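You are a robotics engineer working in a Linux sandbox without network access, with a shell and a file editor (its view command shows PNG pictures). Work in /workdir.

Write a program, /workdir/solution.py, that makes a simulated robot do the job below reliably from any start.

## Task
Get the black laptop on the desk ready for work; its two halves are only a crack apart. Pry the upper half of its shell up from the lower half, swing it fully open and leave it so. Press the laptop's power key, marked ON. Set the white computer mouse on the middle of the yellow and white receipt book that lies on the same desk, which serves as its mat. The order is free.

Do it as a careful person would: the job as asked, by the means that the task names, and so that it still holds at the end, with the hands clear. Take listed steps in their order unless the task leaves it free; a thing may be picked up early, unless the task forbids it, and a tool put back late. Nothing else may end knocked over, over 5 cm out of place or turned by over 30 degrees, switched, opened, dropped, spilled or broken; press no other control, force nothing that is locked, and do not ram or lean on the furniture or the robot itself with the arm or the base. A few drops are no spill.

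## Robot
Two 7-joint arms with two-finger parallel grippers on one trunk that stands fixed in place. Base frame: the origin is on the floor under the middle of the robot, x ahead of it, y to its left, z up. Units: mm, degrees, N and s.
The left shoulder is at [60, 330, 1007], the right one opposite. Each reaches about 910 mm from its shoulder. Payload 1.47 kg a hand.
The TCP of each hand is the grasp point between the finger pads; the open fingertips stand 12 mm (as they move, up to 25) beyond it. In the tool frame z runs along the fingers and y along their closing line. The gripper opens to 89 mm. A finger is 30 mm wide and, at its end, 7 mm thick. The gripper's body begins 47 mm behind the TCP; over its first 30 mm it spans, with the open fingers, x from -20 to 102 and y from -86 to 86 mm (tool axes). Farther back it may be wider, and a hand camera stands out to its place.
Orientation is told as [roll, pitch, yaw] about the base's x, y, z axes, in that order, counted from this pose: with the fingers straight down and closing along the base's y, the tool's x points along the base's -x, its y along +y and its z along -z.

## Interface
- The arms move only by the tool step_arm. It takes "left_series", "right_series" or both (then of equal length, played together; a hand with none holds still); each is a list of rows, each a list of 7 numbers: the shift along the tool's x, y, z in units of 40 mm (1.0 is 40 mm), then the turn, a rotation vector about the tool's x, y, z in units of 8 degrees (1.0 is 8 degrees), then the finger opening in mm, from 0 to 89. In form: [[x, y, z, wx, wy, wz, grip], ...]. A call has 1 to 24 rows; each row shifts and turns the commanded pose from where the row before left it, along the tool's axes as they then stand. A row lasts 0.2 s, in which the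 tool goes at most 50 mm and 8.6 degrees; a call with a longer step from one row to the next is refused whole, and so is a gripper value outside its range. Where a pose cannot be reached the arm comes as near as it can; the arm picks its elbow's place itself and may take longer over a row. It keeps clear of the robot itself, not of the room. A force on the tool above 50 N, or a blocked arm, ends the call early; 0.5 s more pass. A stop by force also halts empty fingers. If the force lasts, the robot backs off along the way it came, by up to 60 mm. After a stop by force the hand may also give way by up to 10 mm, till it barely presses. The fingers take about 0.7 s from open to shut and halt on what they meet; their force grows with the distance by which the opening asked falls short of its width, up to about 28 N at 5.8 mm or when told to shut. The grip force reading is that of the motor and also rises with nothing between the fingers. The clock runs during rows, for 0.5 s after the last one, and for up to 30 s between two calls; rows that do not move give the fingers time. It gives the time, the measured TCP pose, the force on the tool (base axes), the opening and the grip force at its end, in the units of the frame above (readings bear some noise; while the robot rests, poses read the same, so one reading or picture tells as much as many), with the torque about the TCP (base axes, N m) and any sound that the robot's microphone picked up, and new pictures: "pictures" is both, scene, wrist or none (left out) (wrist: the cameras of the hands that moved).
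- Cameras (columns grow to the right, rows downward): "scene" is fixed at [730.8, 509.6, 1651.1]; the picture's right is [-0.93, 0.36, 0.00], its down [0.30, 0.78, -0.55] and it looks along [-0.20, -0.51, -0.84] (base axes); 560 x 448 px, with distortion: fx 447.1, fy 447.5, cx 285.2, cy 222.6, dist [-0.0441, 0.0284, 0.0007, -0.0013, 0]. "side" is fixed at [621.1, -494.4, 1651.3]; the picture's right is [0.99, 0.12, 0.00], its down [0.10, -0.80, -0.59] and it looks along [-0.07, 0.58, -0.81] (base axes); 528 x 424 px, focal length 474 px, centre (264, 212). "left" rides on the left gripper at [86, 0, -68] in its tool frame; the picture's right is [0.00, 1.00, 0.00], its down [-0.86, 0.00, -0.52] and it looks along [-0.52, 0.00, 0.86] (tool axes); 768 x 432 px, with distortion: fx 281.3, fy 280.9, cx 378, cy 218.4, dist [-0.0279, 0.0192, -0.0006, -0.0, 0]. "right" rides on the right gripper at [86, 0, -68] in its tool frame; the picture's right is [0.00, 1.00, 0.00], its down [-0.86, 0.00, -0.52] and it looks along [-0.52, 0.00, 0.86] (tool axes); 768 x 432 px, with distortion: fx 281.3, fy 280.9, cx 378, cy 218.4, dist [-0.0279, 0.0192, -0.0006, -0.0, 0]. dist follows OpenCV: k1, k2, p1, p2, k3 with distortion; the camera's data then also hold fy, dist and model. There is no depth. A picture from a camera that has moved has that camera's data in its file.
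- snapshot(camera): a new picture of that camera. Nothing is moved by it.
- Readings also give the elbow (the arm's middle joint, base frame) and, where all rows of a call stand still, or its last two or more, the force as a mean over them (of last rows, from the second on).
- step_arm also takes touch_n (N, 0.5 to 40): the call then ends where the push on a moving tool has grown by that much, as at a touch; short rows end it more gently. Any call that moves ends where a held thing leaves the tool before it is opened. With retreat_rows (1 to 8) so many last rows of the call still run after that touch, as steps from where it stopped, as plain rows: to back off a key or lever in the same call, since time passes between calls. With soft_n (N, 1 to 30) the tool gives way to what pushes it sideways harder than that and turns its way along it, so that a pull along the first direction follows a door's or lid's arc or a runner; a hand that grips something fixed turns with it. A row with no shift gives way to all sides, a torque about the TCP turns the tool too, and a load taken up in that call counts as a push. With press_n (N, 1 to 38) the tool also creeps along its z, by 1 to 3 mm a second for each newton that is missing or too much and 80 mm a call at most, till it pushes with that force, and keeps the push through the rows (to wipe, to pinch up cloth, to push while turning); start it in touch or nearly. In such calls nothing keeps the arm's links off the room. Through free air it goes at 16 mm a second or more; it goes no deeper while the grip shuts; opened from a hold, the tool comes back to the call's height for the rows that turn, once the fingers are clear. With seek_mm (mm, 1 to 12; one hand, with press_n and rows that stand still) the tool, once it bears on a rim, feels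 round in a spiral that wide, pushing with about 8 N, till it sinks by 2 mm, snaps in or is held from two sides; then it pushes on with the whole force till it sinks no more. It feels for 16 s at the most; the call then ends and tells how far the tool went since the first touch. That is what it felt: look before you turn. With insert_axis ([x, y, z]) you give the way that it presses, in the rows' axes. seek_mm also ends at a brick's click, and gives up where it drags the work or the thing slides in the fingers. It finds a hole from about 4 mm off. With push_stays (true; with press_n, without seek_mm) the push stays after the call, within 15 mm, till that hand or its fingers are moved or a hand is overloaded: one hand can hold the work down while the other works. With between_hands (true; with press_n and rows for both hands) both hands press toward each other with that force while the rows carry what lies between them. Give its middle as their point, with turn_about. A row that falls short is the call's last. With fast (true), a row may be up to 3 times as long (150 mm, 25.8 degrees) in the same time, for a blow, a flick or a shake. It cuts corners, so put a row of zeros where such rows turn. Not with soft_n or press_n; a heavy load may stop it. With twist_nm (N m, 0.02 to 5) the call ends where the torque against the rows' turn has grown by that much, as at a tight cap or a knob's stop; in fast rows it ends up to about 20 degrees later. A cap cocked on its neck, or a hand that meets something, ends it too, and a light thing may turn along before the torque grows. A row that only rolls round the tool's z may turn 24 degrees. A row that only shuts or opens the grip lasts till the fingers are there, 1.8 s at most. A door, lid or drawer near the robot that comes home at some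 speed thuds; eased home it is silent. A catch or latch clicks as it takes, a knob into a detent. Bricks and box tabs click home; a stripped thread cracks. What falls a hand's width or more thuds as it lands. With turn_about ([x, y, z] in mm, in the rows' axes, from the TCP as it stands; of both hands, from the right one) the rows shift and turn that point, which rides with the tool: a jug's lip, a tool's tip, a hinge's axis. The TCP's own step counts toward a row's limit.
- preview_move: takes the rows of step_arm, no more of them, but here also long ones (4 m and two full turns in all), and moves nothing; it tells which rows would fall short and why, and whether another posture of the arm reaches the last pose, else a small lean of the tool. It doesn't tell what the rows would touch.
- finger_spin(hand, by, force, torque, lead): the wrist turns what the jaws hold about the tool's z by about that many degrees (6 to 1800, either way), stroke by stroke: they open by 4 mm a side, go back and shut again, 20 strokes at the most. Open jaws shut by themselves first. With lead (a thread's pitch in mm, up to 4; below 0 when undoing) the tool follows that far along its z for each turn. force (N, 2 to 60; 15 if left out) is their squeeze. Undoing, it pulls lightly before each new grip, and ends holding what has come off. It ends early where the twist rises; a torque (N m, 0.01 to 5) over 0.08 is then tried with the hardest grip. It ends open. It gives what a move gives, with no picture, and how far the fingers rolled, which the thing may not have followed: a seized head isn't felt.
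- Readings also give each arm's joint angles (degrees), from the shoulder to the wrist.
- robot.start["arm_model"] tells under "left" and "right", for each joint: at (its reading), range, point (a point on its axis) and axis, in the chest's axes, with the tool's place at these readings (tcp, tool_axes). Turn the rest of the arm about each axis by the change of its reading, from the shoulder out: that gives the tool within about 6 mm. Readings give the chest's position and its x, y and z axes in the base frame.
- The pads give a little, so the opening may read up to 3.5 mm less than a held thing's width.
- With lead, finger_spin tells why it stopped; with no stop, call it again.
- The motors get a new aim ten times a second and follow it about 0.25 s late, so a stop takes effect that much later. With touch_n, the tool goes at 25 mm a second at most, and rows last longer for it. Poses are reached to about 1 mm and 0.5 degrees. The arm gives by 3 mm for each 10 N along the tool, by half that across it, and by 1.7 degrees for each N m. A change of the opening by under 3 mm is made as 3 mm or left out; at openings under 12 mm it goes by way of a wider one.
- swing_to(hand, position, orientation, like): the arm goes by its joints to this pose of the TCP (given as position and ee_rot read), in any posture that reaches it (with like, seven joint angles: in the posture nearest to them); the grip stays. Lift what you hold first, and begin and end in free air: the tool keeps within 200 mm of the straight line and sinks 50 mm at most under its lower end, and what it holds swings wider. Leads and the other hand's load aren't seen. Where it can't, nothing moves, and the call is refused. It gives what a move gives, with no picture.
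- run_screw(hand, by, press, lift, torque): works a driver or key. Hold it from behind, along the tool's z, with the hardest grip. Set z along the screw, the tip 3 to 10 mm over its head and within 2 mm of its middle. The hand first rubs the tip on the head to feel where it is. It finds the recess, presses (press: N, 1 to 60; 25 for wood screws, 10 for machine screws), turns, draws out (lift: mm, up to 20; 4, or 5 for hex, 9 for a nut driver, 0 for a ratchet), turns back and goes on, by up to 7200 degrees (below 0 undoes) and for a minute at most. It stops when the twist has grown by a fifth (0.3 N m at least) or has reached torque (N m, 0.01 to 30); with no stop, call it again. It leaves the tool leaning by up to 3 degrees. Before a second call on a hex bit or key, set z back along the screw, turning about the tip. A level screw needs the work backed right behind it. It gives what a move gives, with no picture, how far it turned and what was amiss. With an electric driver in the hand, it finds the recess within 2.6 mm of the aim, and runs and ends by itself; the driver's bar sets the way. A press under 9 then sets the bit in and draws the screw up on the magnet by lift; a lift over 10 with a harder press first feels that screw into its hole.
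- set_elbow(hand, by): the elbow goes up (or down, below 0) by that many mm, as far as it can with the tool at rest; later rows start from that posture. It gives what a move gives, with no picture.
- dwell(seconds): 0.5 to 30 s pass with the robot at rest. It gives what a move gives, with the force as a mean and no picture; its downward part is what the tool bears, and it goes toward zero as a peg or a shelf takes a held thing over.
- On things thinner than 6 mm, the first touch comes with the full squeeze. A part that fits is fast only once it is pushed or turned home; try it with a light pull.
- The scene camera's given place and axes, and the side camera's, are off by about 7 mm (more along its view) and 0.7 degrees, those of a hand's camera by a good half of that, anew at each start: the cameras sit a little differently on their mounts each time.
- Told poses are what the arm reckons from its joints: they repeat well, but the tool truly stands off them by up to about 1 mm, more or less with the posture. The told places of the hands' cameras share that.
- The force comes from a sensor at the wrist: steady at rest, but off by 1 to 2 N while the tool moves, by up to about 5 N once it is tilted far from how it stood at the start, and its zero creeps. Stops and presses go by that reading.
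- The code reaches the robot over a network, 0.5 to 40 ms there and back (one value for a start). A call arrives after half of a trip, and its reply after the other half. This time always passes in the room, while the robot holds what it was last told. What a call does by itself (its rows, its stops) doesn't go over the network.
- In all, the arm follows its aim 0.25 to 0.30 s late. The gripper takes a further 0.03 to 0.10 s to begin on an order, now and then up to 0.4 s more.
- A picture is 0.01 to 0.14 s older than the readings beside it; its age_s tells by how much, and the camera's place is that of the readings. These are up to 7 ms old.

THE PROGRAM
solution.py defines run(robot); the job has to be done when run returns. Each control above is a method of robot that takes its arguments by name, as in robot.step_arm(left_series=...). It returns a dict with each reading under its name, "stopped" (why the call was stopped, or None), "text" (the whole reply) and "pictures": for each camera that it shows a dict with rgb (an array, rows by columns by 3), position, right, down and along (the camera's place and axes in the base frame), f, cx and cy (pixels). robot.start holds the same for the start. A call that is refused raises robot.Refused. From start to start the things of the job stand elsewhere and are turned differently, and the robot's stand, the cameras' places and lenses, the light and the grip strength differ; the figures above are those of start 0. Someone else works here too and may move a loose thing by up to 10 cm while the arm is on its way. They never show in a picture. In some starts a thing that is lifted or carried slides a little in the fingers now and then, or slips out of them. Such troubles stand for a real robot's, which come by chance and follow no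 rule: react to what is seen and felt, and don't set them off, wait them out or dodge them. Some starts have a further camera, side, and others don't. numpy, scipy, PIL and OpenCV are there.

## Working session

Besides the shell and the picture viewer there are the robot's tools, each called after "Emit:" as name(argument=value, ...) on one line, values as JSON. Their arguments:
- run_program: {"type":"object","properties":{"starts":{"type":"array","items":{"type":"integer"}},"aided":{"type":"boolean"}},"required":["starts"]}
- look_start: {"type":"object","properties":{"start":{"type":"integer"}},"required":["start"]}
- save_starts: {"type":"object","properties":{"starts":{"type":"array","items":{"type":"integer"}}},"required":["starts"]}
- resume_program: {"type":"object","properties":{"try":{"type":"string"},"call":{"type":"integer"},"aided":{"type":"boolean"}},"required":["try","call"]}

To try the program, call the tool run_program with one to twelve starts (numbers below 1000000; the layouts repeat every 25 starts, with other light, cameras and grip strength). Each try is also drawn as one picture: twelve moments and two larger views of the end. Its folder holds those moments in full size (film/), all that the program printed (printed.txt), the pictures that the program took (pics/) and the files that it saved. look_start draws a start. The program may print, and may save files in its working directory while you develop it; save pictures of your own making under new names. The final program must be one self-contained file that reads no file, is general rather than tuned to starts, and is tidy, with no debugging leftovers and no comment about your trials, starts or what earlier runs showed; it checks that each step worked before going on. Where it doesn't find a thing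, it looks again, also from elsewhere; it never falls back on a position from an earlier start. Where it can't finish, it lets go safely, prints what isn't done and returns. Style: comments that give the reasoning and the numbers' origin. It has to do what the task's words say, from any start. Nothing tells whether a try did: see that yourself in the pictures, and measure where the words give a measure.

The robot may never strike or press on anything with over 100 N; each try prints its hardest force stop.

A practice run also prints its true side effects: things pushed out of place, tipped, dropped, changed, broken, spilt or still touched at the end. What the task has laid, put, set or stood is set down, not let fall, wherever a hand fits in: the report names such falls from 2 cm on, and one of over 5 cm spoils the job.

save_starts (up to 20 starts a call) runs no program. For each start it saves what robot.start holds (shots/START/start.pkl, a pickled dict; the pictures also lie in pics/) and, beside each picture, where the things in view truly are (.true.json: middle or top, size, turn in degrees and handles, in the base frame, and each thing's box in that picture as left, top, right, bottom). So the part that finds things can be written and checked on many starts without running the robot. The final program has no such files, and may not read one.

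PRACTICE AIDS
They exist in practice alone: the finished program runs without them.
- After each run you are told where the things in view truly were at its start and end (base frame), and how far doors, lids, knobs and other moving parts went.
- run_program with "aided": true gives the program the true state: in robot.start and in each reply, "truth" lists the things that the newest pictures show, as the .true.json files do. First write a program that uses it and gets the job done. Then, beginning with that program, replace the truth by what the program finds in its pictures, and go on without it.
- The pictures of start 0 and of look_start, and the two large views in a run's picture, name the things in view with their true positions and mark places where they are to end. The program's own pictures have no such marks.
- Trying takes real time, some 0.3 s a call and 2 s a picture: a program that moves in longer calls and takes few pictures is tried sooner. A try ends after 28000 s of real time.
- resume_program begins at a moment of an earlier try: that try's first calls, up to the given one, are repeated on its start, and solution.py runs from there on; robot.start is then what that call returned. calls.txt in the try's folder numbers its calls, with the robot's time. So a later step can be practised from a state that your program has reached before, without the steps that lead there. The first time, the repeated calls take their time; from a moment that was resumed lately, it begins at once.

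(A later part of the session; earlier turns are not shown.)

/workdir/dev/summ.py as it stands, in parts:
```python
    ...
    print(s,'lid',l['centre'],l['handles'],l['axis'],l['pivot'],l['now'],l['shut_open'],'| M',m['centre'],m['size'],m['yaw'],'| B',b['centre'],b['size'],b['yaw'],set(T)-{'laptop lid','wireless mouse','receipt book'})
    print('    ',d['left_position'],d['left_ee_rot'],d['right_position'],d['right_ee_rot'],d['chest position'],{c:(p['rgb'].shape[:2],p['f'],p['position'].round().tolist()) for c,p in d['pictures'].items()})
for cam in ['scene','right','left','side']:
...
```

View /workdir/dev/m_scene0.jpg

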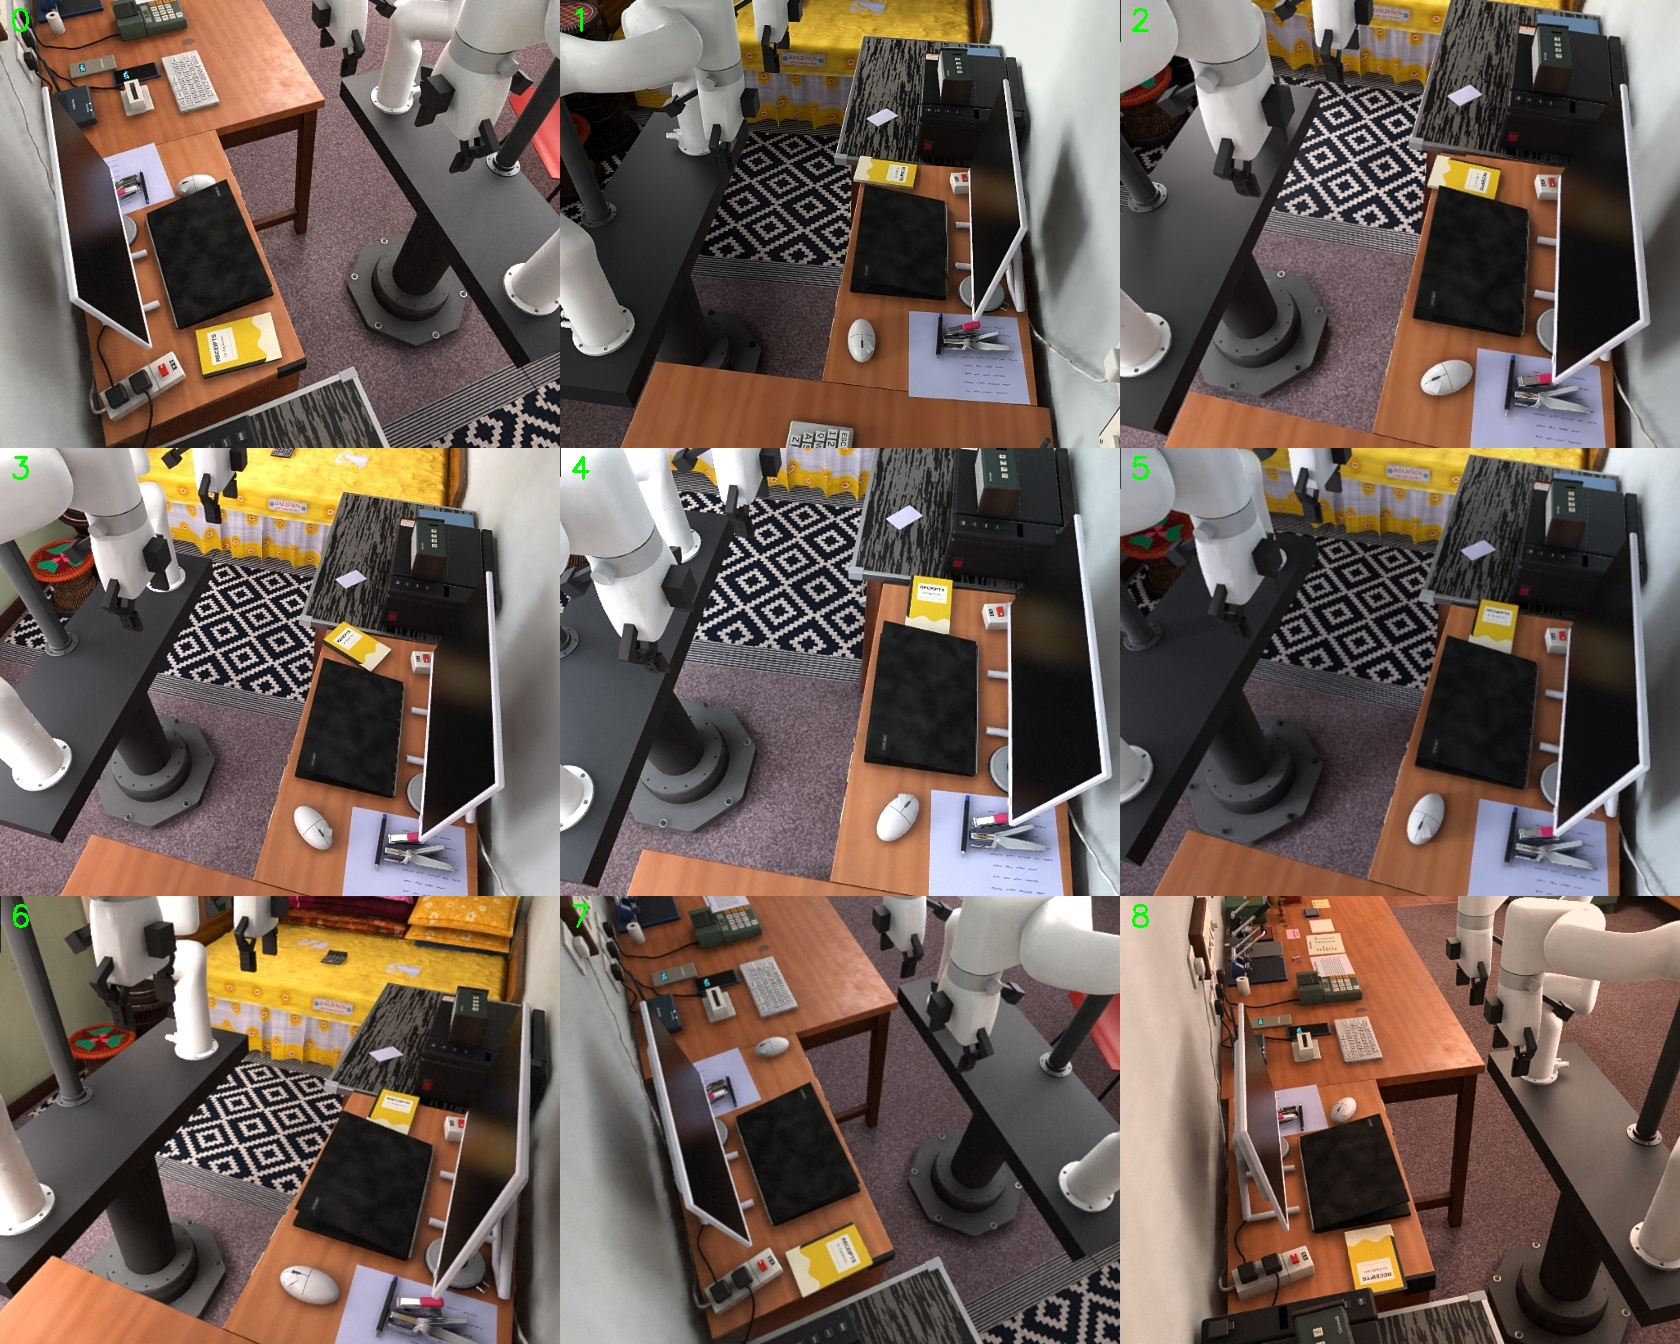

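View /workdir/dev/m_right0.jpg

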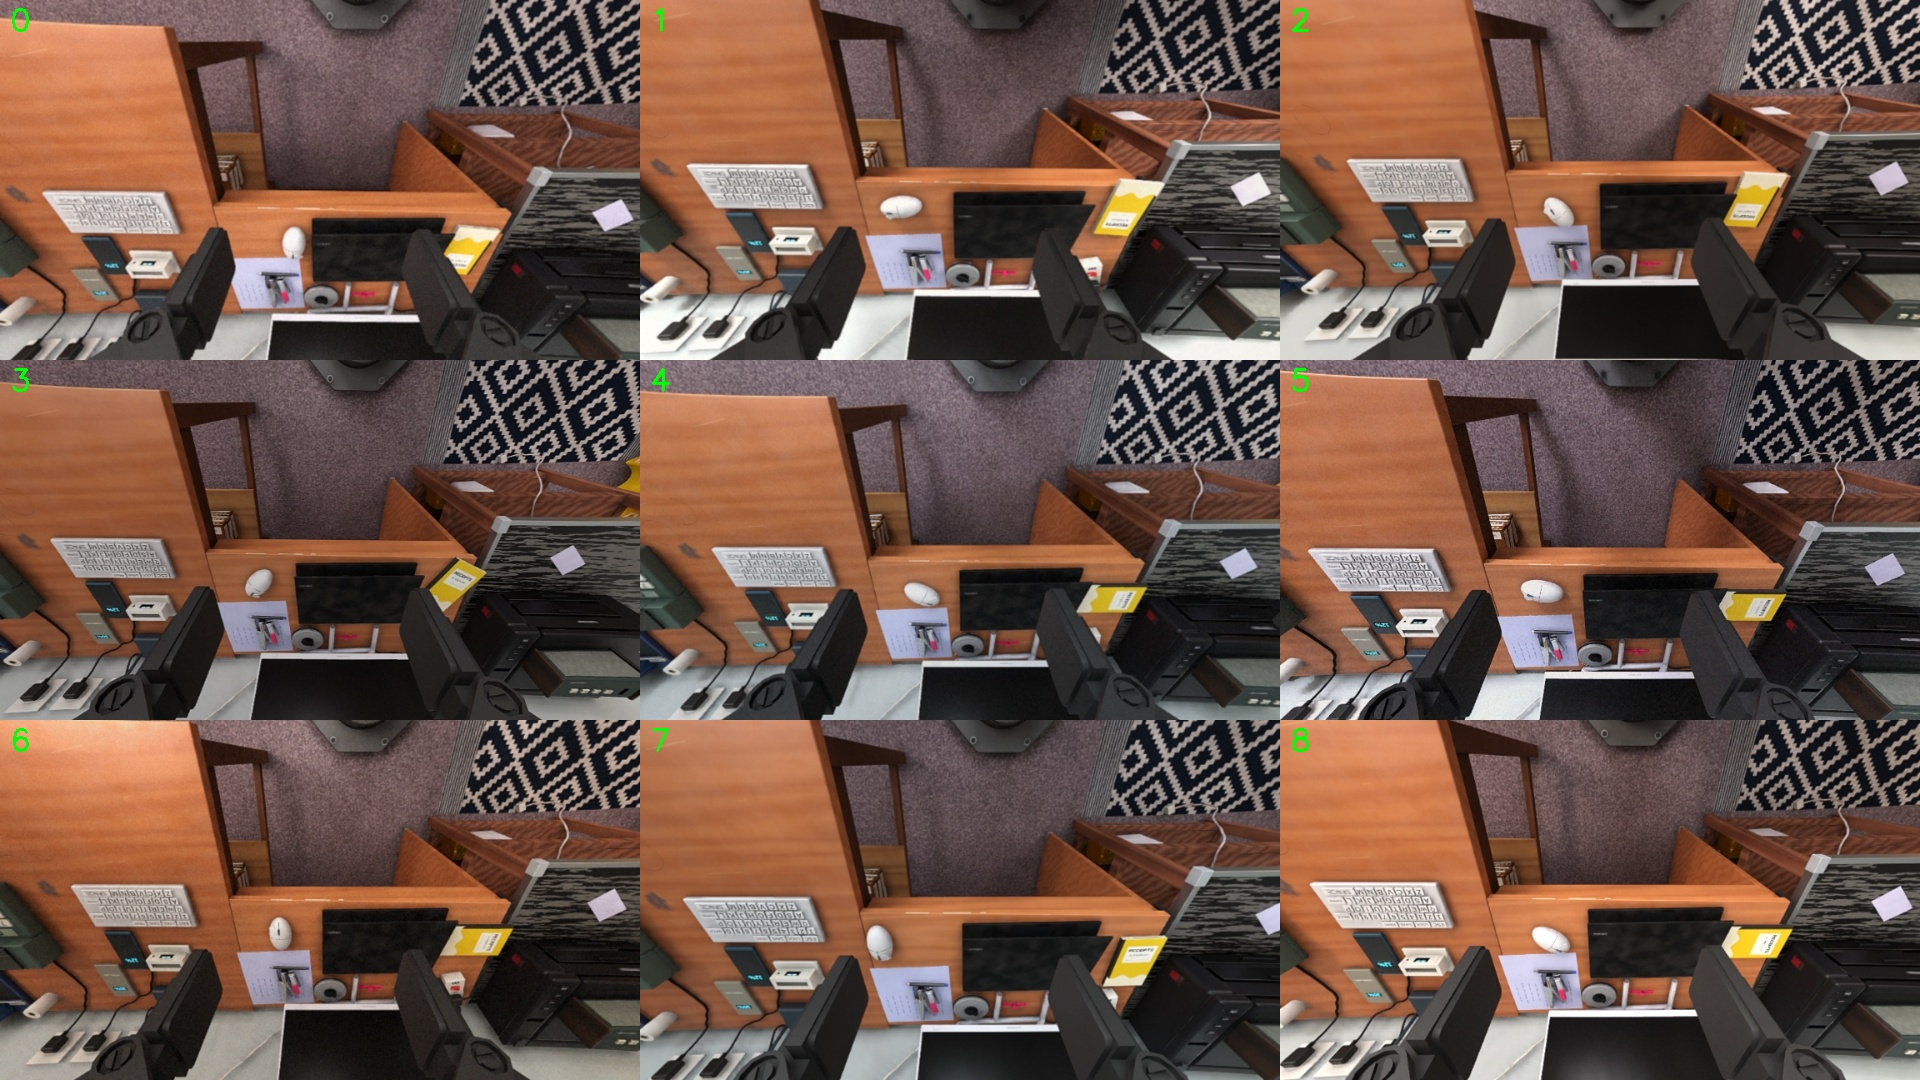

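```bash
cd /workdir; grep -h -o '{"name": "left mouse button[^}]*}' shots/*/pics/*.true.json
```

```text
{"name": "left mouse button", "centre": [647.0, -197.0, 774.0], "handles": [[647.0, -196.0, 776.0]], "moves": "slides", "axis": [-0.18, -0.32, -0.93], "now": -0.0, "shut_open": [0.0, 2.0], "box": [204, 252, 217, 259]}
{"name": "left mouse button", "centre": [647.0, -197.0, 774.0], "handles": [[647.0, -196.0, 776.0]], "moves": "slides", "axis": [-0.18, -0.32, -0.93], "now": -0.0, "shut_open": [0.0, 2.0], "box": [371, 255, 384, 262]}
{"name": "left mouse button", "centre": [647.0, -197.0, 774.0], "handles": [[647.0, -196.0, 776.0]], "moves": "slides", "axis": [-0.18, -0.32, -0.93], "now": -0.0, "shut_open": [0.0, 2.0], "box": [207, 185, 212, 194]}
{"name": "left mouse button", "centre": [647.0, -197.0, 774.0], "handles": [[647.0, -196.0, 776.0]], "moves": "slides", "axis": [-0.18, -0.32, -0.93], "now": -0.0, "shut_open": [0.0, 2.0], "box": [286, 355, 299, 365]}
{"name": "left mouse button", "centre": [612.0, -147.0, 774.0], "handles": [[612.0, -146.0, 776.0]], "moves": "slides", "axis": [-0.28, -0.23, -0.93], "now": -0.0, "shut_open": [0.0, 2.0], "box": [204, 258, 217, 265]}
{"name": "left mouse button", "centre": [612.0, -147.0, 774.0], "handles": [[612.0, -146.0, 776.0]], "moves": "slides", "axis": [-0.28, -0.23, -0.93], "now": -0.0, "shut_open": [0.0, 2.0], "box": [375, 259, 386, 266]}
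{"name": "left mouse button", "centre": [612.0, -147.0, 774.0], "handles": [[612.0, -146.0, 776.0]], "moves": "slides", "axis": [-0.28, -0.23, -0.93], "now": -0.0, "shut_open": [0.0, 2.0], "box": [315, 364, 329, 375]}
{"name": "left mouse button", "centre": [612.0, -147.0, 774.0], "handles": [[612.0, -146.0, 776.0]], "moves": "slides", "axis": [-0.28, -0.23, -0.93], "now": -0.0, "shut_open": [0.0, 2.0], "box": [211, 177, 220, 184]}
{"name": "left mouse button", "centre": [593.0, -177.0, 774.0], "handles": [[593.0, -176.0, 776.0]], "moves": "slides", "axis": [0.0, -0.36, -0.93], "now": -0.0, "shut_open": [0.0, 2.0], "box": [180, 248, 195, 257]}
{"name": "left mouse button", "centre": [593.0, -177.0, 774.0], "handles": [[593.0, -176.0, 776.0]], "moves": "slides", "axis": [0.0, -0.36, -0.93], "now": -0.0, "shut_open": [0.0, 2.0], "box": [359, 247, 371, 256]}
{"name": "left mouse button", "centre": [593.0, -177.0, 774.0], "handles": [[593.0, -176.0, 776.0]], "moves": "slides", "axis": [0.0, -0.36, -0.93], "now": -0.0, "shut_open": [0.0, 2.0], "box": [223, 180, 231, 188]}
{"name": "left mouse button", "centre": [593.0, -177.0, 774.0], "handles": [[593.0, -176.0, 776.0]], "moves": "slides", "axis": [0.0, -0.36, -0.93], "now": -0.0, "shut_open": [0.0, 2.0], "box": [263, 347, 274, 356]}
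```

```bash
cd /workdir; cat > dev/crop.py <<'E'
import pickle,json,glob,cv2,numpy as np,sys
name=sys.argv[1]; pad=int(sys.argv[2]); out=sys.argv[3]; sz=int(sys.argv[4]); n=int(sys.argv[5])
ims=[]
for a in sys.argv[6:]:
    s,cam=a.split(':')
    d=pickle.load(open(f'shots/{s}/start.pkl','rb'))
    T={t['name']:t for t in json.load(open(f'shots/{s}/pics/000_{cam}.true.json'))['things']}
    if name not in T: continue
    l,t,r,b=T[name]['box']; cx,cy=(l+r)/2,(t+b)/2
    im=d['pictures'][cam]['rgb'][:,:,::-1]
    c=cv2.getRectSubPix(im,(2*pad,2*pad),(cx,cy))
    c=cv2.resize(c,(sz,sz),interpolation=cv2.INTER_CUBIC)
    if name=='laptop lid': c=(255*(c/255.)**0.55).astype(np.uint8)
    cv2.putText(c,a,(5,20),0,0.6,(0,255,0),1); ims.append(c)
while len(ims)%n: ims.append(ims[0]*0)
cv2.imwrite(out,np.vstack([np.hstack(ims[i:i+n]) for i in range(0,len(ims),n)]))
E
python3 dev/crop.py 'wireless mouse' 40 dev/c_mouse.jpg 300 5 0:side 1:scene 2:scene 3:scene 4:scene 5:scene 6:scene 11:side 12:scene 13:side 14:side 20:scene 21:scene 24:side 19:side
python3 dev/crop.py 'laptop lid' 130 dev/c_lap.jpg 520 3 6:scene 6:side 12:scene 12:side 23:side 13:scene
```

```text
(no output)
```

View /workdir/dev/c_mouse.jpg

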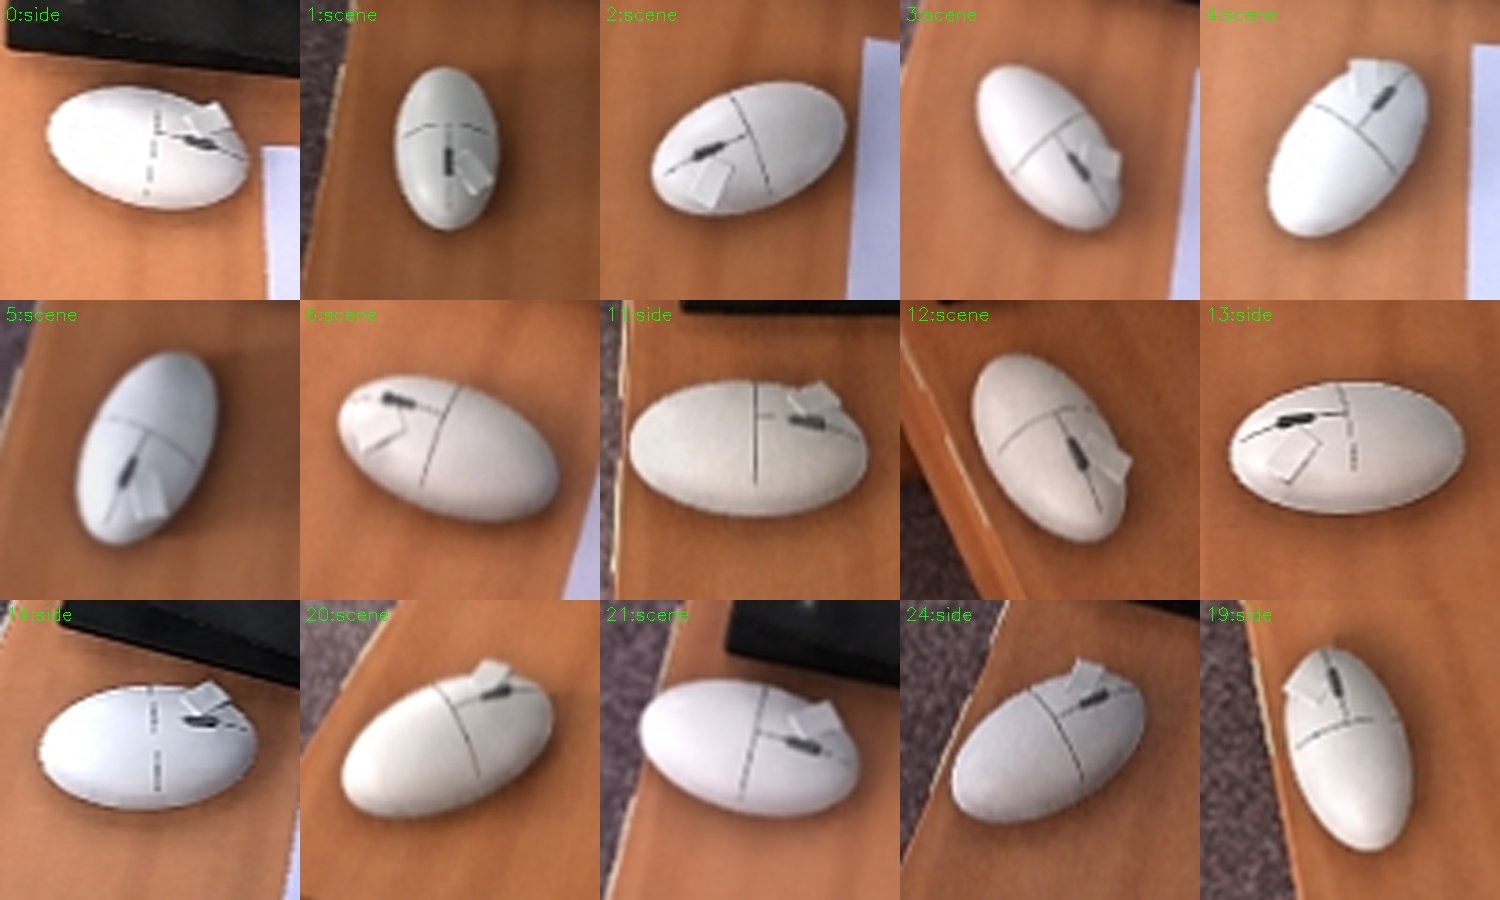

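View /workdir/dev/c_lap.jpg

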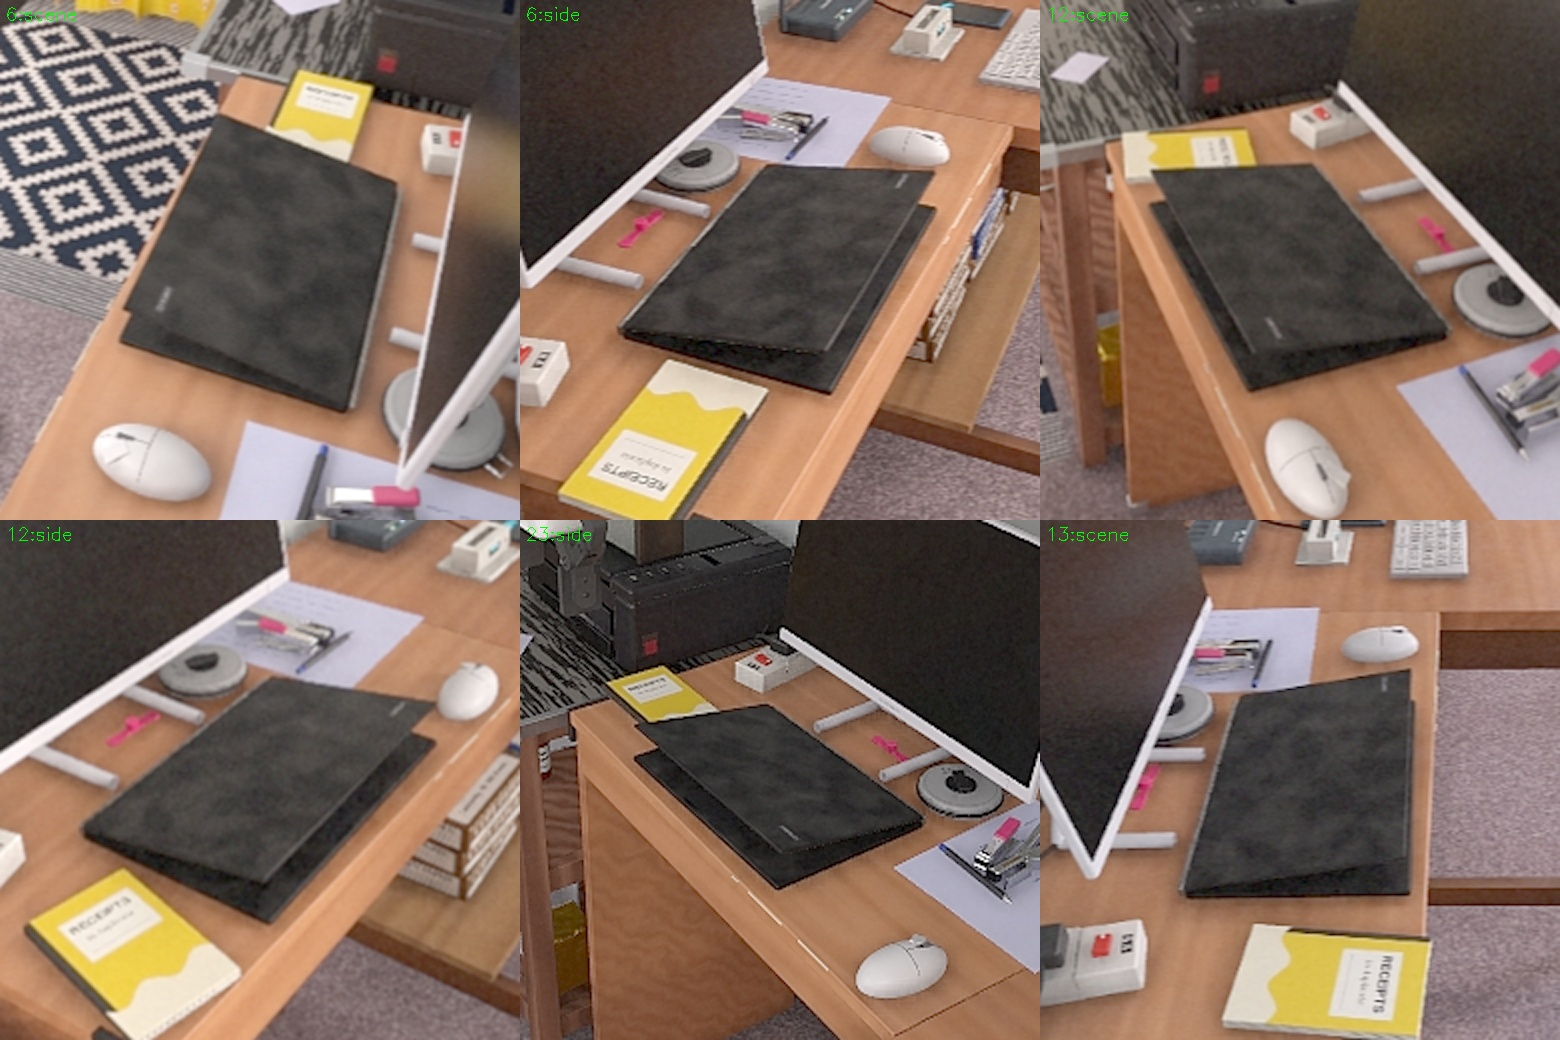

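```bash
cd /workdir; cat > dev/kin.py <<'E'
import pickle,numpy as np
from scipy.spatial.transform import Rotation as Rot
from scipy.optimize import least_squares
D=pickle.load(open('/workdir/shots/0/start.pkl','rb'))
AM=D['arm_model']; CH=np.array([0,0,1007.])
R0=np.diag([-1.,1,-1])
def fk(h,q,pts=False):
    m=AM[h]; R=np.eye(3); t=np.zeros(3); P=[]
    for i in range(7):
        a=np.array(m['axis'][i]); a/=np.linalg.norm(a); p=np.array(m['point'][i])
        P.append(R@p+t+CH)
        Ri=Rot.from_rotvec(a*np.radians(q[i]-m['at'][i])).as_matrix()
        t=t+R@(p-Ri@p); R=R@Ri
    out=(R@np.array(m['tcp'])+t+CH, R@np.array(m['tool_axes']).T)
    return out+(np.array(P),) if pts else out
def ik(h,p,R,q0,w=0.02):
    rg=np.array(AM[h]['range']); q0=np.clip(q0,rg[:,0]+1e-3,rg[:,1]-1e-3)
    def f(q):
        a,b=fk(h,q)
        return np.r_[a-p,Rot.from_matrix(b@R.T).as_rotvec()*300,w*(q-q0)]
    r=least_squares(f,q0,bounds=(rg[:,0],rg[:,1]))
    return r.x,np.linalg.norm(r.fun[:6])
def ori(az,tilt,roll=0):
    """tool leaning by tilt from straight down toward azimuth az, rolled about its own z"""
    return Rot.from_euler('z',az,degrees=True).as_matrix()@Rot.from_euler('y',-tilt,degrees=True).as_matrix()@R0@Rot.from_euler('z',roll,degrees=True).as_matrix()
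def track(h,q,p1,R1,n=12):
    p0,Ra=fk(h,q); rv=Rot.from_matrix(R1@Ra.T).as_rotvec(); worst=0
    for i in range(1,n+1):
        q,e=ik(h,p0+(p1-p0)*i/n,Rot.from_rotvec(rv*i/n).as_matrix()@Ra,q); worst=max(worst,e)
    return q,worst
if __name__=='__main__':
    np.set_printoptions(precision=0,suppress=True,linewidth=200)
    for h in('right','left'):
      q0=np.array(AM[h]['at']); sg=1 if h=='right' else -1
      for az in (0,20*sg):
       for roll in (0,90,-90):
        q=q0; print(h,az,roll)
        for p in ([540,-80*sg,900],[560,-80*sg,790],[610,-80*sg,790],[680,-80*sg,910],[810,-80*sg,970]):
            q,e=track(h,q,np.array(p,float),ori(az,70,roll))
            P=fk(h,q,True)[2]
            print('   ',p,q,round(e,1),'elbow',P[3],'wrist',P[5])
E
python3 dev/kin.py
cat > dev/rect.py <<'E'
import pickle,json,cv2,numpy as np,sys
def project(c,P):
    d=np.asarray(P,float)-c['position']; z=d@c['along']; x=d@c['right']/z; y=d@c['down']/z
    k1,k2,p1,p2,k3=c.get('dist',np.zeros(5)); r2=x*x+y*y; g=1+k1*r2+k2*r2**2+k3*r2**3
    return np.stack([c['f']*(x*g+2*p1*x*y+p2*(r2+2*x*x))+c['cx'],c.get('fy',c['f'])*(y*g+p1*(r2+2*y*y)+2*p2*x*y)+c['cy']],-1)
def top(c,z,x0,x1,y0,y1,mm=1.0,grid=50):
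    xs=np.arange(x1,x0,-mm); ys=np.arange(y1,y0,-mm)
    X,Y=np.meshgrid(xs,ys,indexing='ij'); uv=project(c,np.stack([X,Y,np.full_like(X,z)],-1)).astype(np.float32)
    im=cv2.remap(np.ascontiguousarray(c['rgb'][:,:,::-1]),uv[...,0],uv[...,1],cv2.INTER_CUBIC)
    if grid:
        for x in range(int(np.ceil(x0/grid))*grid,int(x1),grid):
            r=int((x1-x)/mm); im[r,::4]=(0,255,0); cv2.putText(im,str(x),(0,r),0,0.4,(0,255,255))
        for y in range(int(np.ceil(y0/grid))*grid,int(y1),grid):
            r=min(int((y1-y)/mm),im.shape[1]-1); im[::4,r]=(0,255,0); cv2.putText(im,str(y),(r,10),0,0.4,(0,255,255))
    return im
if __name__=='__main__':
    d=pickle.load(open('shots/0/start.pkl','rb'))
    ims=[top(d['pictures'][c],750.,450.,1100.,-550.,400.,1.1) for c in('scene','side','left','right')]
    cv2.imwrite('dev/top.jpg',np.vstack([np.hstack(ims[:2]),np.hstack(ims[2:])]))
E
python3 dev/rect.py
```

```text
right 0 0
    [540, -80, 900] [  43.    8.   -5.  139. -126.   46.  -28.] 0.0 elbow [ 130. -271. 1290.] wrist [ 331. -115. 1048.]
    [560, -80, 790] [  42.   28.   -4.  132. -135.   54.  -13.] 0.0 elbow [ 200. -208. 1240.] wrist [353. -98. 944.]
    [610, -80, 790] [  39.   33.   -6.  123. -137.   49.  -15.] 0.0 elbow [ 221. -206. 1224.] wrist [403. -99. 943.]
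    [680, -80, 910] [  35.   25.   -9.  112. -131.   32.  -30.] 0.0 elbow [ 204. -239. 1251.] wrist [ 471. -118. 1056.]
    [810, -80, 970] [  27.   41.  -12.   79. -113.   16.  -53.] 0.0 elbow [ 270. -234. 1195.] wrist [ 594. -141. 1097.]
right 0 90
    [540, -80, 900] [-69. -59. 111. 147.  23. -31. -40.] 0.0 elbow [  14.  -69. 1143.] wrist [ 292. -139.  939.]
    [560, -80, 790] [-81. -76. 125. 137.  29. -37. -31.] 0.0 elbow [  56.  -35. 1049.] wrist [ 315. -145.  838.]
    [610, -80, 790] [-90. -77. 124. 128.  25. -36. -31.] 0.0 elbow [ 101.  -37. 1043.] wrist [ 365. -145.  838.]
    [680, -80, 910] [-97. -61. 115. 122.  10. -29. -38.] 0.0 elbow [ 139.  -71. 1132.] wrist [ 432. -140.  950.]
    [810, -80, 970] [-121.  -58.  124.   92.   -1.  -15.  -40.] 0.0 elbow [ 234. -126. 1136.] wrist [ 561. -138. 1008.]
right 0 -90
    [540, -80, 900] [  55.    8.  -17.  138. -126.   44. -117.] 0.0 elbow [ 125. -264. 1290.] wrist [ 331. -114. 1048.]
    [560, -80, 790] [  53.   29.  -14.  131. -134.   51. -100.] 0.0 elbow [ 185. -188. 1237.] wrist [354. -93. 945.]
    [610, -80, 790] [  49.   34.  -16.  122. -137.   46. -101.] 0.0 elbow [ 207. -184. 1221.] wrist [404. -94. 945.]
    [680, -80, 910] [  45.   26.  -20.  111. -131.   29. -116.] 0.0 elbow [ 196. -220. 1248.] wrist [ 471. -114. 1058.]
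    [810, -80, 970] [  34.   43.  -23.   78. -110.   11. -139.] 0.0 elbow [ 264. -214. 1190.] wrist [ 595. -137. 1101.]
right 20 0
    [540, -80, 900] [  51.    6.  -21.  140. -165.   36.   -7.] 0.0 elbow [ 123. -282. 1294.] wrist [ 350. -159. 1055.]
    [560, -80, 790] [  48.   27.  -18.  136. -168.   51.    4.] 0.0 elbow [ 191. -207. 1244.] wrist [ 364. -145.  946.]
    [610, -80, 790] [  45.   32.  -18.  126. -172.   46.    7.] 0.0 elbow [ 212. -200. 1227.] wrist [ 413. -142.  945.]
    [680, -80, 910] [  22.   24.    0.  111. -175.   25.   -4.] 0.0 elbow [ 214. -268. 1254.] wrist [ 488. -155. 1066.]
    [810, -80, 970] [  10.   44.   10.   69. -175.    2.  -12.] 0.0 elbow [ 294. -278. 1184.] wrist [ 621. -166. 1124.]
right 20 90
    [540, -80, 900] [ 53.  28. -20. 149.  12. -63. -82.] 0.0 elbow [ 182. -197. 1244.] wrist [ 302. -179.  914.]
    [560, -80, 790] [ 48.  53. -17. 136.  12. -73. -75.] 0.0 elbow [ 248. -145. 1145.] wrist [ 325. -187.  806.]
    [610, -80, 790] [ 44.  54. -19. 127.   7. -67. -74.] 0.0 elbow [ 263. -155. 1137.] wrist [ 376. -188.  806.]
    [680, -80, 910] [ 41.  38. -23. 123.  -2. -49. -74.] 0.0 elbow [ 237. -201. 1208.] wrist [ 446. -187.  926.]
    [810, -80, 970] [ 25.  45. -15.  91. -18. -28. -66.] 0.0 elbow [ 287. -239. 1177.] wrist [ 580. -197.  989.]
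right 20 -90
    [540, -80, 900] [  53.    6.  -23.  140. -165.   36.  -97.] 0.0 elbow [ 122. -281. 1294.] wrist [ 349. -159. 1055.]
    [560, -80, 790] [  50.   28.  -19.  136. -168.   51.  -85.] 0.0 elbow [ 188. -203. 1244.] wrist [ 364. -144.  945.]
    [610, -80, 790] [  47.   33.  -20.  126. -172.   46.  -82.] 0.0 elbow [ 210. -196. 1227.] wrist [ 413. -140.  945.]
    [680, -80, 910] [  22.   24.    0.  111. -175.   25.  -94.] 0.0 elbow [ 214. -268. 1254.] wrist [ 488. -155. 1066.]
    [810, -80, 970] [  10.   44.   10.   69. -175.    2. -102.] 0.0 elbow [ 294. -278. 1184.] wrist [ 621. -166. 1124.]
left 0 0
    [540, 80, 900] [  63.    9.  -25.  138. -126.   43.  -26.] 0.0 elbow [ 121.  258. 1289.] wrist [ 332.  113. 1049.]
    [560, 80, 790] [  60.   31.  -22.  131. -133.   48.   -7.] 0.0 elbow [ 173.  174. 1234.] wrist [354.  90. 945.]
    [610, 80, 790] [  56.   36.  -23.  122. -136.   43.   -7.] 0.0 elbow [ 196.  168. 1217.] wrist [404.  90. 945.]
    [680, 80, 910] [  52.   28.  -28.  110. -131.   27.  -23.] 0.0 elbow [ 189.  205. 1245.] wrist [ 472.  110. 1060.]
    [810, 80, 970] [  39.   45.  -31.   77. -108.    7.  -46.] 0.0 elbow [ 261.  200. 1184.] wrist [ 596.  135. 1104.]
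left 0 90
    [540, 80, 900] [  73.   10.  -35.  138. -126.   42. -115.] 0.0 elbow [ 116.  251. 1289.] wrist [ 332.  112. 1049.]
    [560, 80, 790] [  68.   33.  -29.  130. -133.   45.  -94.] 0.0 elbow [ 159.  158. 1229.] wrist [354.  86. 946.]
    [610, 80, 790] [  62.   38.  -30.  121. -136.   40.  -94.] 0.0 elbow [ 183.  151. 1211.] wrist [404.  85. 946.]
    [680, 80, 910] [  59.   30.  -36.  110. -132.   24. -109.] 0.0 elbow [ 182.  189. 1239.] wrist [ 473.  105. 1062.]
    [810, 80, 970] [  45.   47.  -40.   76. -106.    3. -132.] 0.0 elbow [ 257.  184. 1176.] wrist [ 597.  131. 1107.]
left 0 -90
    [540, 80, 900] [  47.    8.   -9.  139. -126.   45.   62.] 0.0 elbow [ 129.  268. 1290.] wrist [ 331.  115. 1048.]
    [560, 80, 790] [  46.   29.   -7.  132. -134.   53.   78.] 0.0 elbow [ 195.  202. 1239.] wrist [354.  96. 944.]
    [610, 80, 790] [  42.   33.   -9.  123. -137.   48.   77.] 0.0 elbow [ 217.  199. 1223.] wrist [403.  97. 944.]
    [680, 80, 910] [  38.   25.  -13.  112. -131.   31.   61.] 0.0 elbow [ 202.  233. 1250.] wrist [ 471.  117. 1057.]
    [810, 80, 970] [  30.   41.  -15.   78. -112.   14.   38.] 0.0 elbow [ 268.  228. 1194.] wrist [ 594.  140. 1099.]
left -20 0
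    [540, 80, 900] [  81.    8.  -51.  140. -166.   35.   -2.] 0.0 elbow [ 112.  261. 1292.] wrist [ 347.  152. 1056.]
    [560, 80, 790] [  72.   34.  -39.  135. -168.   48.   18.] 0.0 elbow [ 152.  151. 1226.] wrist [357. 128. 942.]
    [610, 80, 790] [  67.   40.  -39.  126. -173.   44.   22.] 0.0 elbow [ 177.  143. 1207.] wrist [405. 124. 941.]
    [680, 80, 910] [  22.   24.    0.  111. -175.   25.   -4.] 0.0 elbow [ 214.  267. 1254.] wrist [ 488.  155. 1066.]
    [810, 80, 970] [  10.   44.   10.   69. -175.    2.  -12.] 0.0 elbow [ 294.  278. 1183.] wrist [ 622.  166. 1124.]
left -20 90
    [540, 80, 900] [  76.    8.  -46.  140. -166.   35.  -93.] 0.0 elbow [ 114.  266. 1293.] wrist [ 348.  154. 1056.]
    [560, 80, 790] [  69.   33.  -36.  135. -168.   48.  -74.] 0.0 elbow [ 159.  160. 1230.] wrist [358. 131. 943.]
    [610, 80, 790] [  64.   38.  -36.  126. -173.   45.  -70.] 0.0 elbow [ 183.  152. 1211.] wrist [406. 127. 942.]
    [680, 80, 910] [  22.   24.    0.  111. -175.   25.  -94.] 0.0 elbow [ 214.  268. 1254.] wrist [ 488.  155. 1066.]
    [810, 80, 970] [  10.   44.   10.   69. -175.    2. -102.] 0.0 elbow [ 294.  278. 1183.] wrist [ 622.  166. 1124.]
left -20 -90
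    [540, 80, 900] [ 44.  27. -10. 148.  14. -64. -87.] 0.0 elbow [ 195.  214. 1246.] wrist [299. 172. 913.]
    [560, 80, 790] [ 40.  51.  -9. 135.  12. -74. -82.] 0.0 elbow [ 265.  168. 1150.] wrist [322. 179. 804.]
    [610, 80, 790] [ 37.  53. -11. 127.   8. -68. -81.] 0.0 elbow [ 277.  178. 1142.] wrist [372. 179. 804.]
    [680, 80, 910] [ 34.  37. -13. 123.   0. -48. -82.] 0.0 elbow [ 245.  219. 1212.] wrist [442. 178. 924.]
    [810, 80, 970] [ 21.  45.  -8.  92. -13. -27. -75.] 0.0 elbow [ 289.  249. 1179.] wrist [575. 186. 985.]
```

View /workdir/dev/top.jpg

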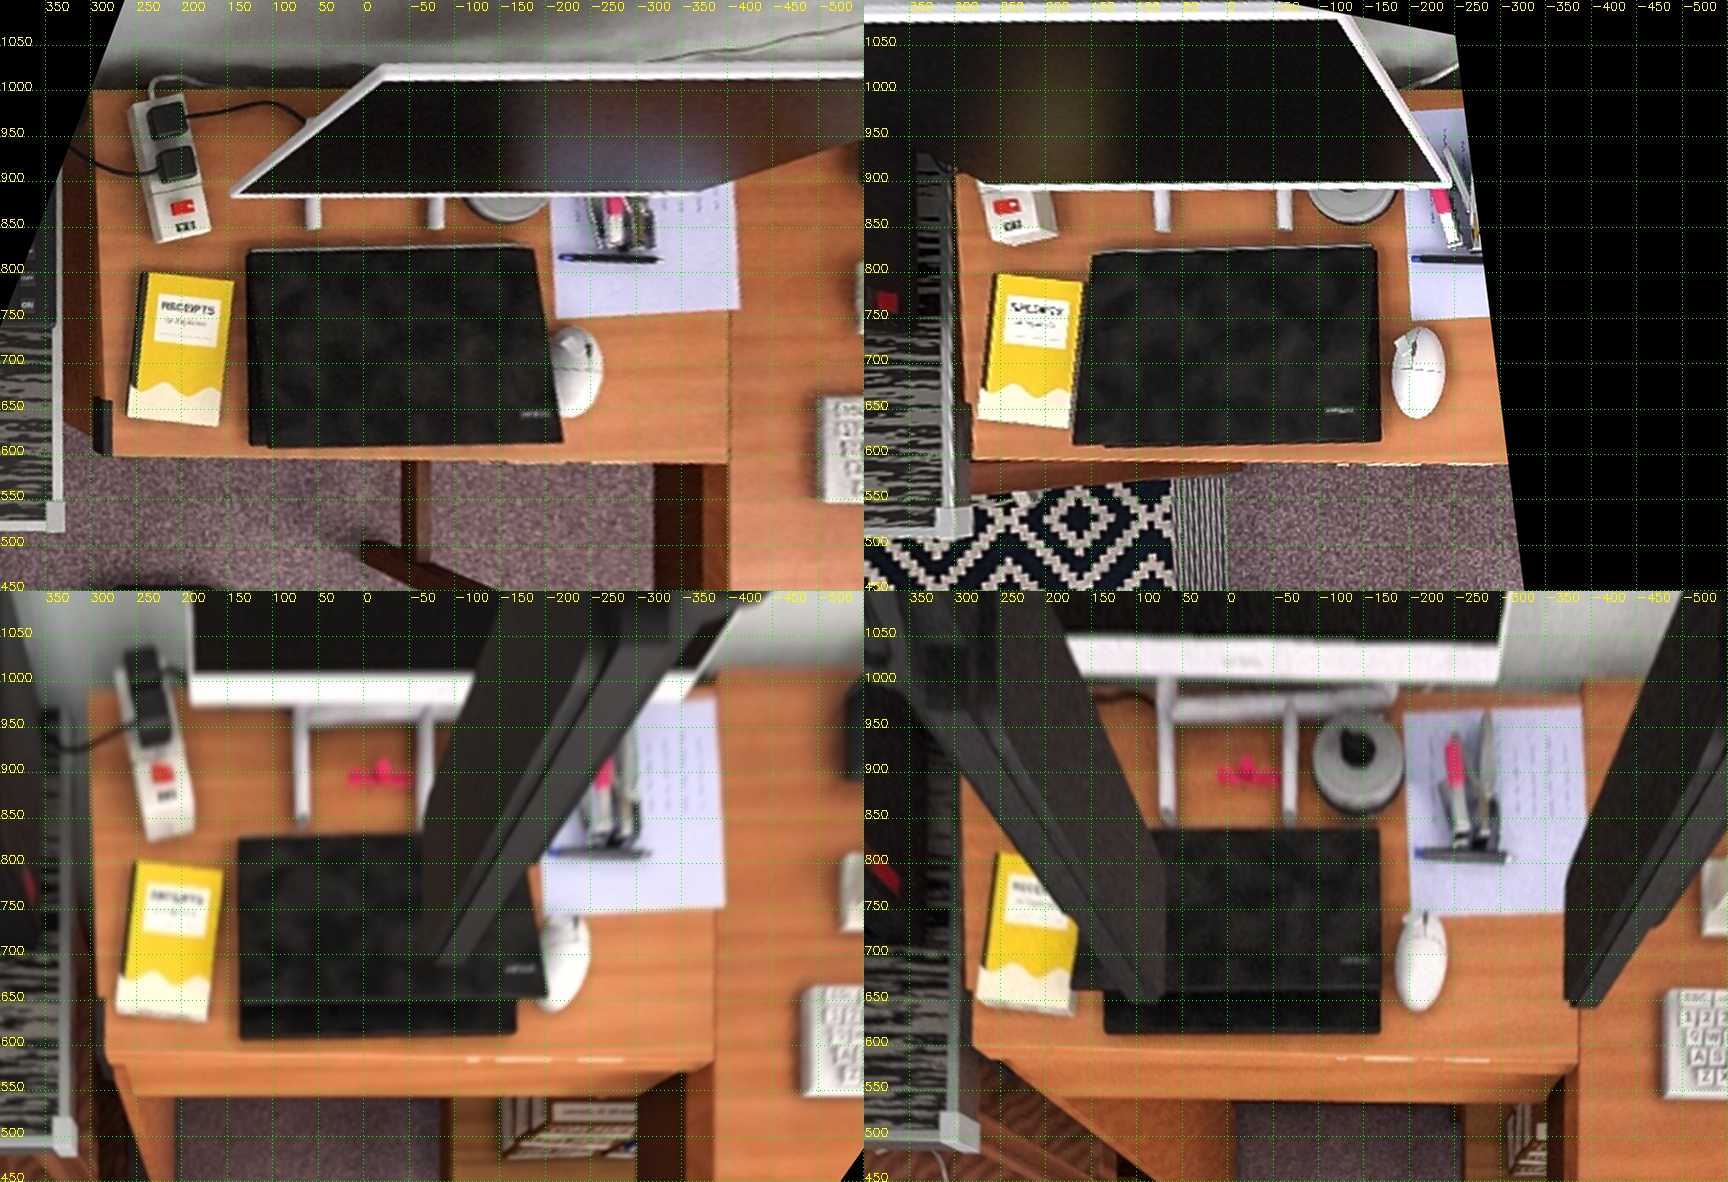

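```bash
cd /workdir; cat > dev/lib.py <<'E'
import pickle, numpy as np
from scipy.spatial.transform import Rotation as Rot
np.set_printoptions(precision=1,suppress=True,linewidth=200)
R0=np.diag([-1.,1,-1])
def ori(az,tilt,roll=0):
    return Rot.from_euler('z',az,degrees=True).as_matrix()@Rot.from_euler('y',-tilt,degrees=True).as_matrix()@R0@Rot.from_euler('z',roll,degrees=True).as_matrix()
def rpy(R): return Rot.from_matrix(R@R0).as_euler('xyz',degrees=True)
class Bot:
    def __init__(s,robot):
        s.robot=robot; s.r=dict(robot.start); s.grip={h:s.r[h+'_opening'] for h in('left','right')}; s.n=0; s.truth={}
        s.note(robot.start)
    def note(s,r):
        s.r.update(r)
        for t in r.get('truth',[]) or []: s.truth[t['name']]=t
        return r
    def pose(s,h): return np.array(s.r[h+'_position'],float),Rot.from_euler('xyz',s.r[h+'_ee_rot'],degrees=True).as_matrix()@R0
    def rows(s,h,way,grip,mm=30,deg=7):
        p,R=s.pose(h); out=[]
        for p1,R1 in way:
            p1=np.array(p1,float); rv=Rot.from_matrix(R.T@R1).as_rotvec()
            n=max(1,int(np.ceil(max(np.linalg.norm(p1-p)/mm,np.degrees(np.linalg.norm(rv))/deg))))
            d=(p1-p)/n
            for i in range(n):
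                out.append([*map(float,R.T@d/40),*map(float,np.degrees(rv)/n/8),float(grip)]); R=R@Rot.from_rotvec(rv/n).as_matrix()
            p=p1
        return out
    def go(s,h,way,grip=None,mm=30,deg=7,tag='',**k):
        if grip is not None: s.grip[h]=grip
        rows=s.rows(h,way,min(89,s.grip[h]),mm,deg)
        for i in range(0,len(rows),24):
            r=s.note(s.robot.step_arm(**{h+'_series':rows[i:i+24]},**k))
            if r['stopped']: break
        s.show(h,tag,way[-1]); return r
    def show(s,h,tag,goal=None):
        r=s.r; e=''
        if goal is not None:
            p,R=s.pose(h); e=f'err {p-goal[0]} {np.degrees(Rot.from_matrix(R.T@goal[1]).magnitude()):.1f}'
        print(tag,h,'t',r['clock'],r[h+'_position'],e,'F',r[h+'_contact_force'],'T',r[h+'_ft_torque'],'op',r[h+'_opening'],r[h+'_finger_force'],'q',np.array(r[h+'_joint angles']).round(),'el',np.array(r[h+'_elbow']).round(),r['stopped'])
    def snap(s,cam,name):
        r=s.robot.snapshot(camera=cam); s.note(r); pickle.dump(r['pictures'][cam],open(name+'.pkl','wb')); return r
E
cat > dev/e1.py <<'E'
def run(robot):
    b=Bot(robot); lid=b.truth['laptop lid']; piv=np.array(lid['pivot']); print(lid)
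    R=ori(10,55,90); z=R[:,2]; up=-R[:,1] if R[2,1]<0 else R[:,1]
    y=piv[1]-60
    def tcp(r,a): # upper tip corner at radius r and angle a
        return np.array([piv[0]-r*np.cos(np.radians(a)),y,piv[2]+r*np.sin(np.radians(a))])-25*z-7*up
    p=tcp(193,6.5)
    print(robot.preview_move(right_series=b.rows('right',[(p+[-60,0,100],R)],0,200,40))['text'])
    r=b.go('right',[(p+[-60,0,100],R)],0,tag='pre'); print(r['text'])
    b.go('right',[(p+[-40,0,0],R)],tag='front')
    b.snap('right','front'); b.snap('side','front_s'); b.snap('left','front_l')
    r=b.go('right',[(p,R)],tag='in',touch_n=5,mm=8); print(r['text'])
    b.snap('right','in'); b.snap('side','in_s')
    for a0 in range(6,86,10):
        r=b.go('right',[(tcp(193,a),R) for a in np.arange(a0+2,a0+11,2)],tag=f'a{a0+10}')
        b.snap('side','tmp'); print(b.truth['laptop lid'])
        if r['stopped']: return
    for i in range(5):
        a=88+2*i
        r=b.go('right',[(tcp(193,a),R)],tag=f'a{a}',touch_n=10)
        b.snap('side','tmp'); print(b.truth['laptop lid'],r['text'][-200:])
        if r['stopped']: break
    b.go('right',[(b.pose('right')[0]+[-100,0,0],R)],tag='back')
    b.go('right',[(piv+[-130,-30,150],ori(0,0,0))],89,tag='look')
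    b.snap('right','open'); b.snap('side','open_s'); b.snap('scene','open_c'); print(b.truth)
E
cat dev/lib.py dev/e1.py > solution.py
```

```text
(no output)
```

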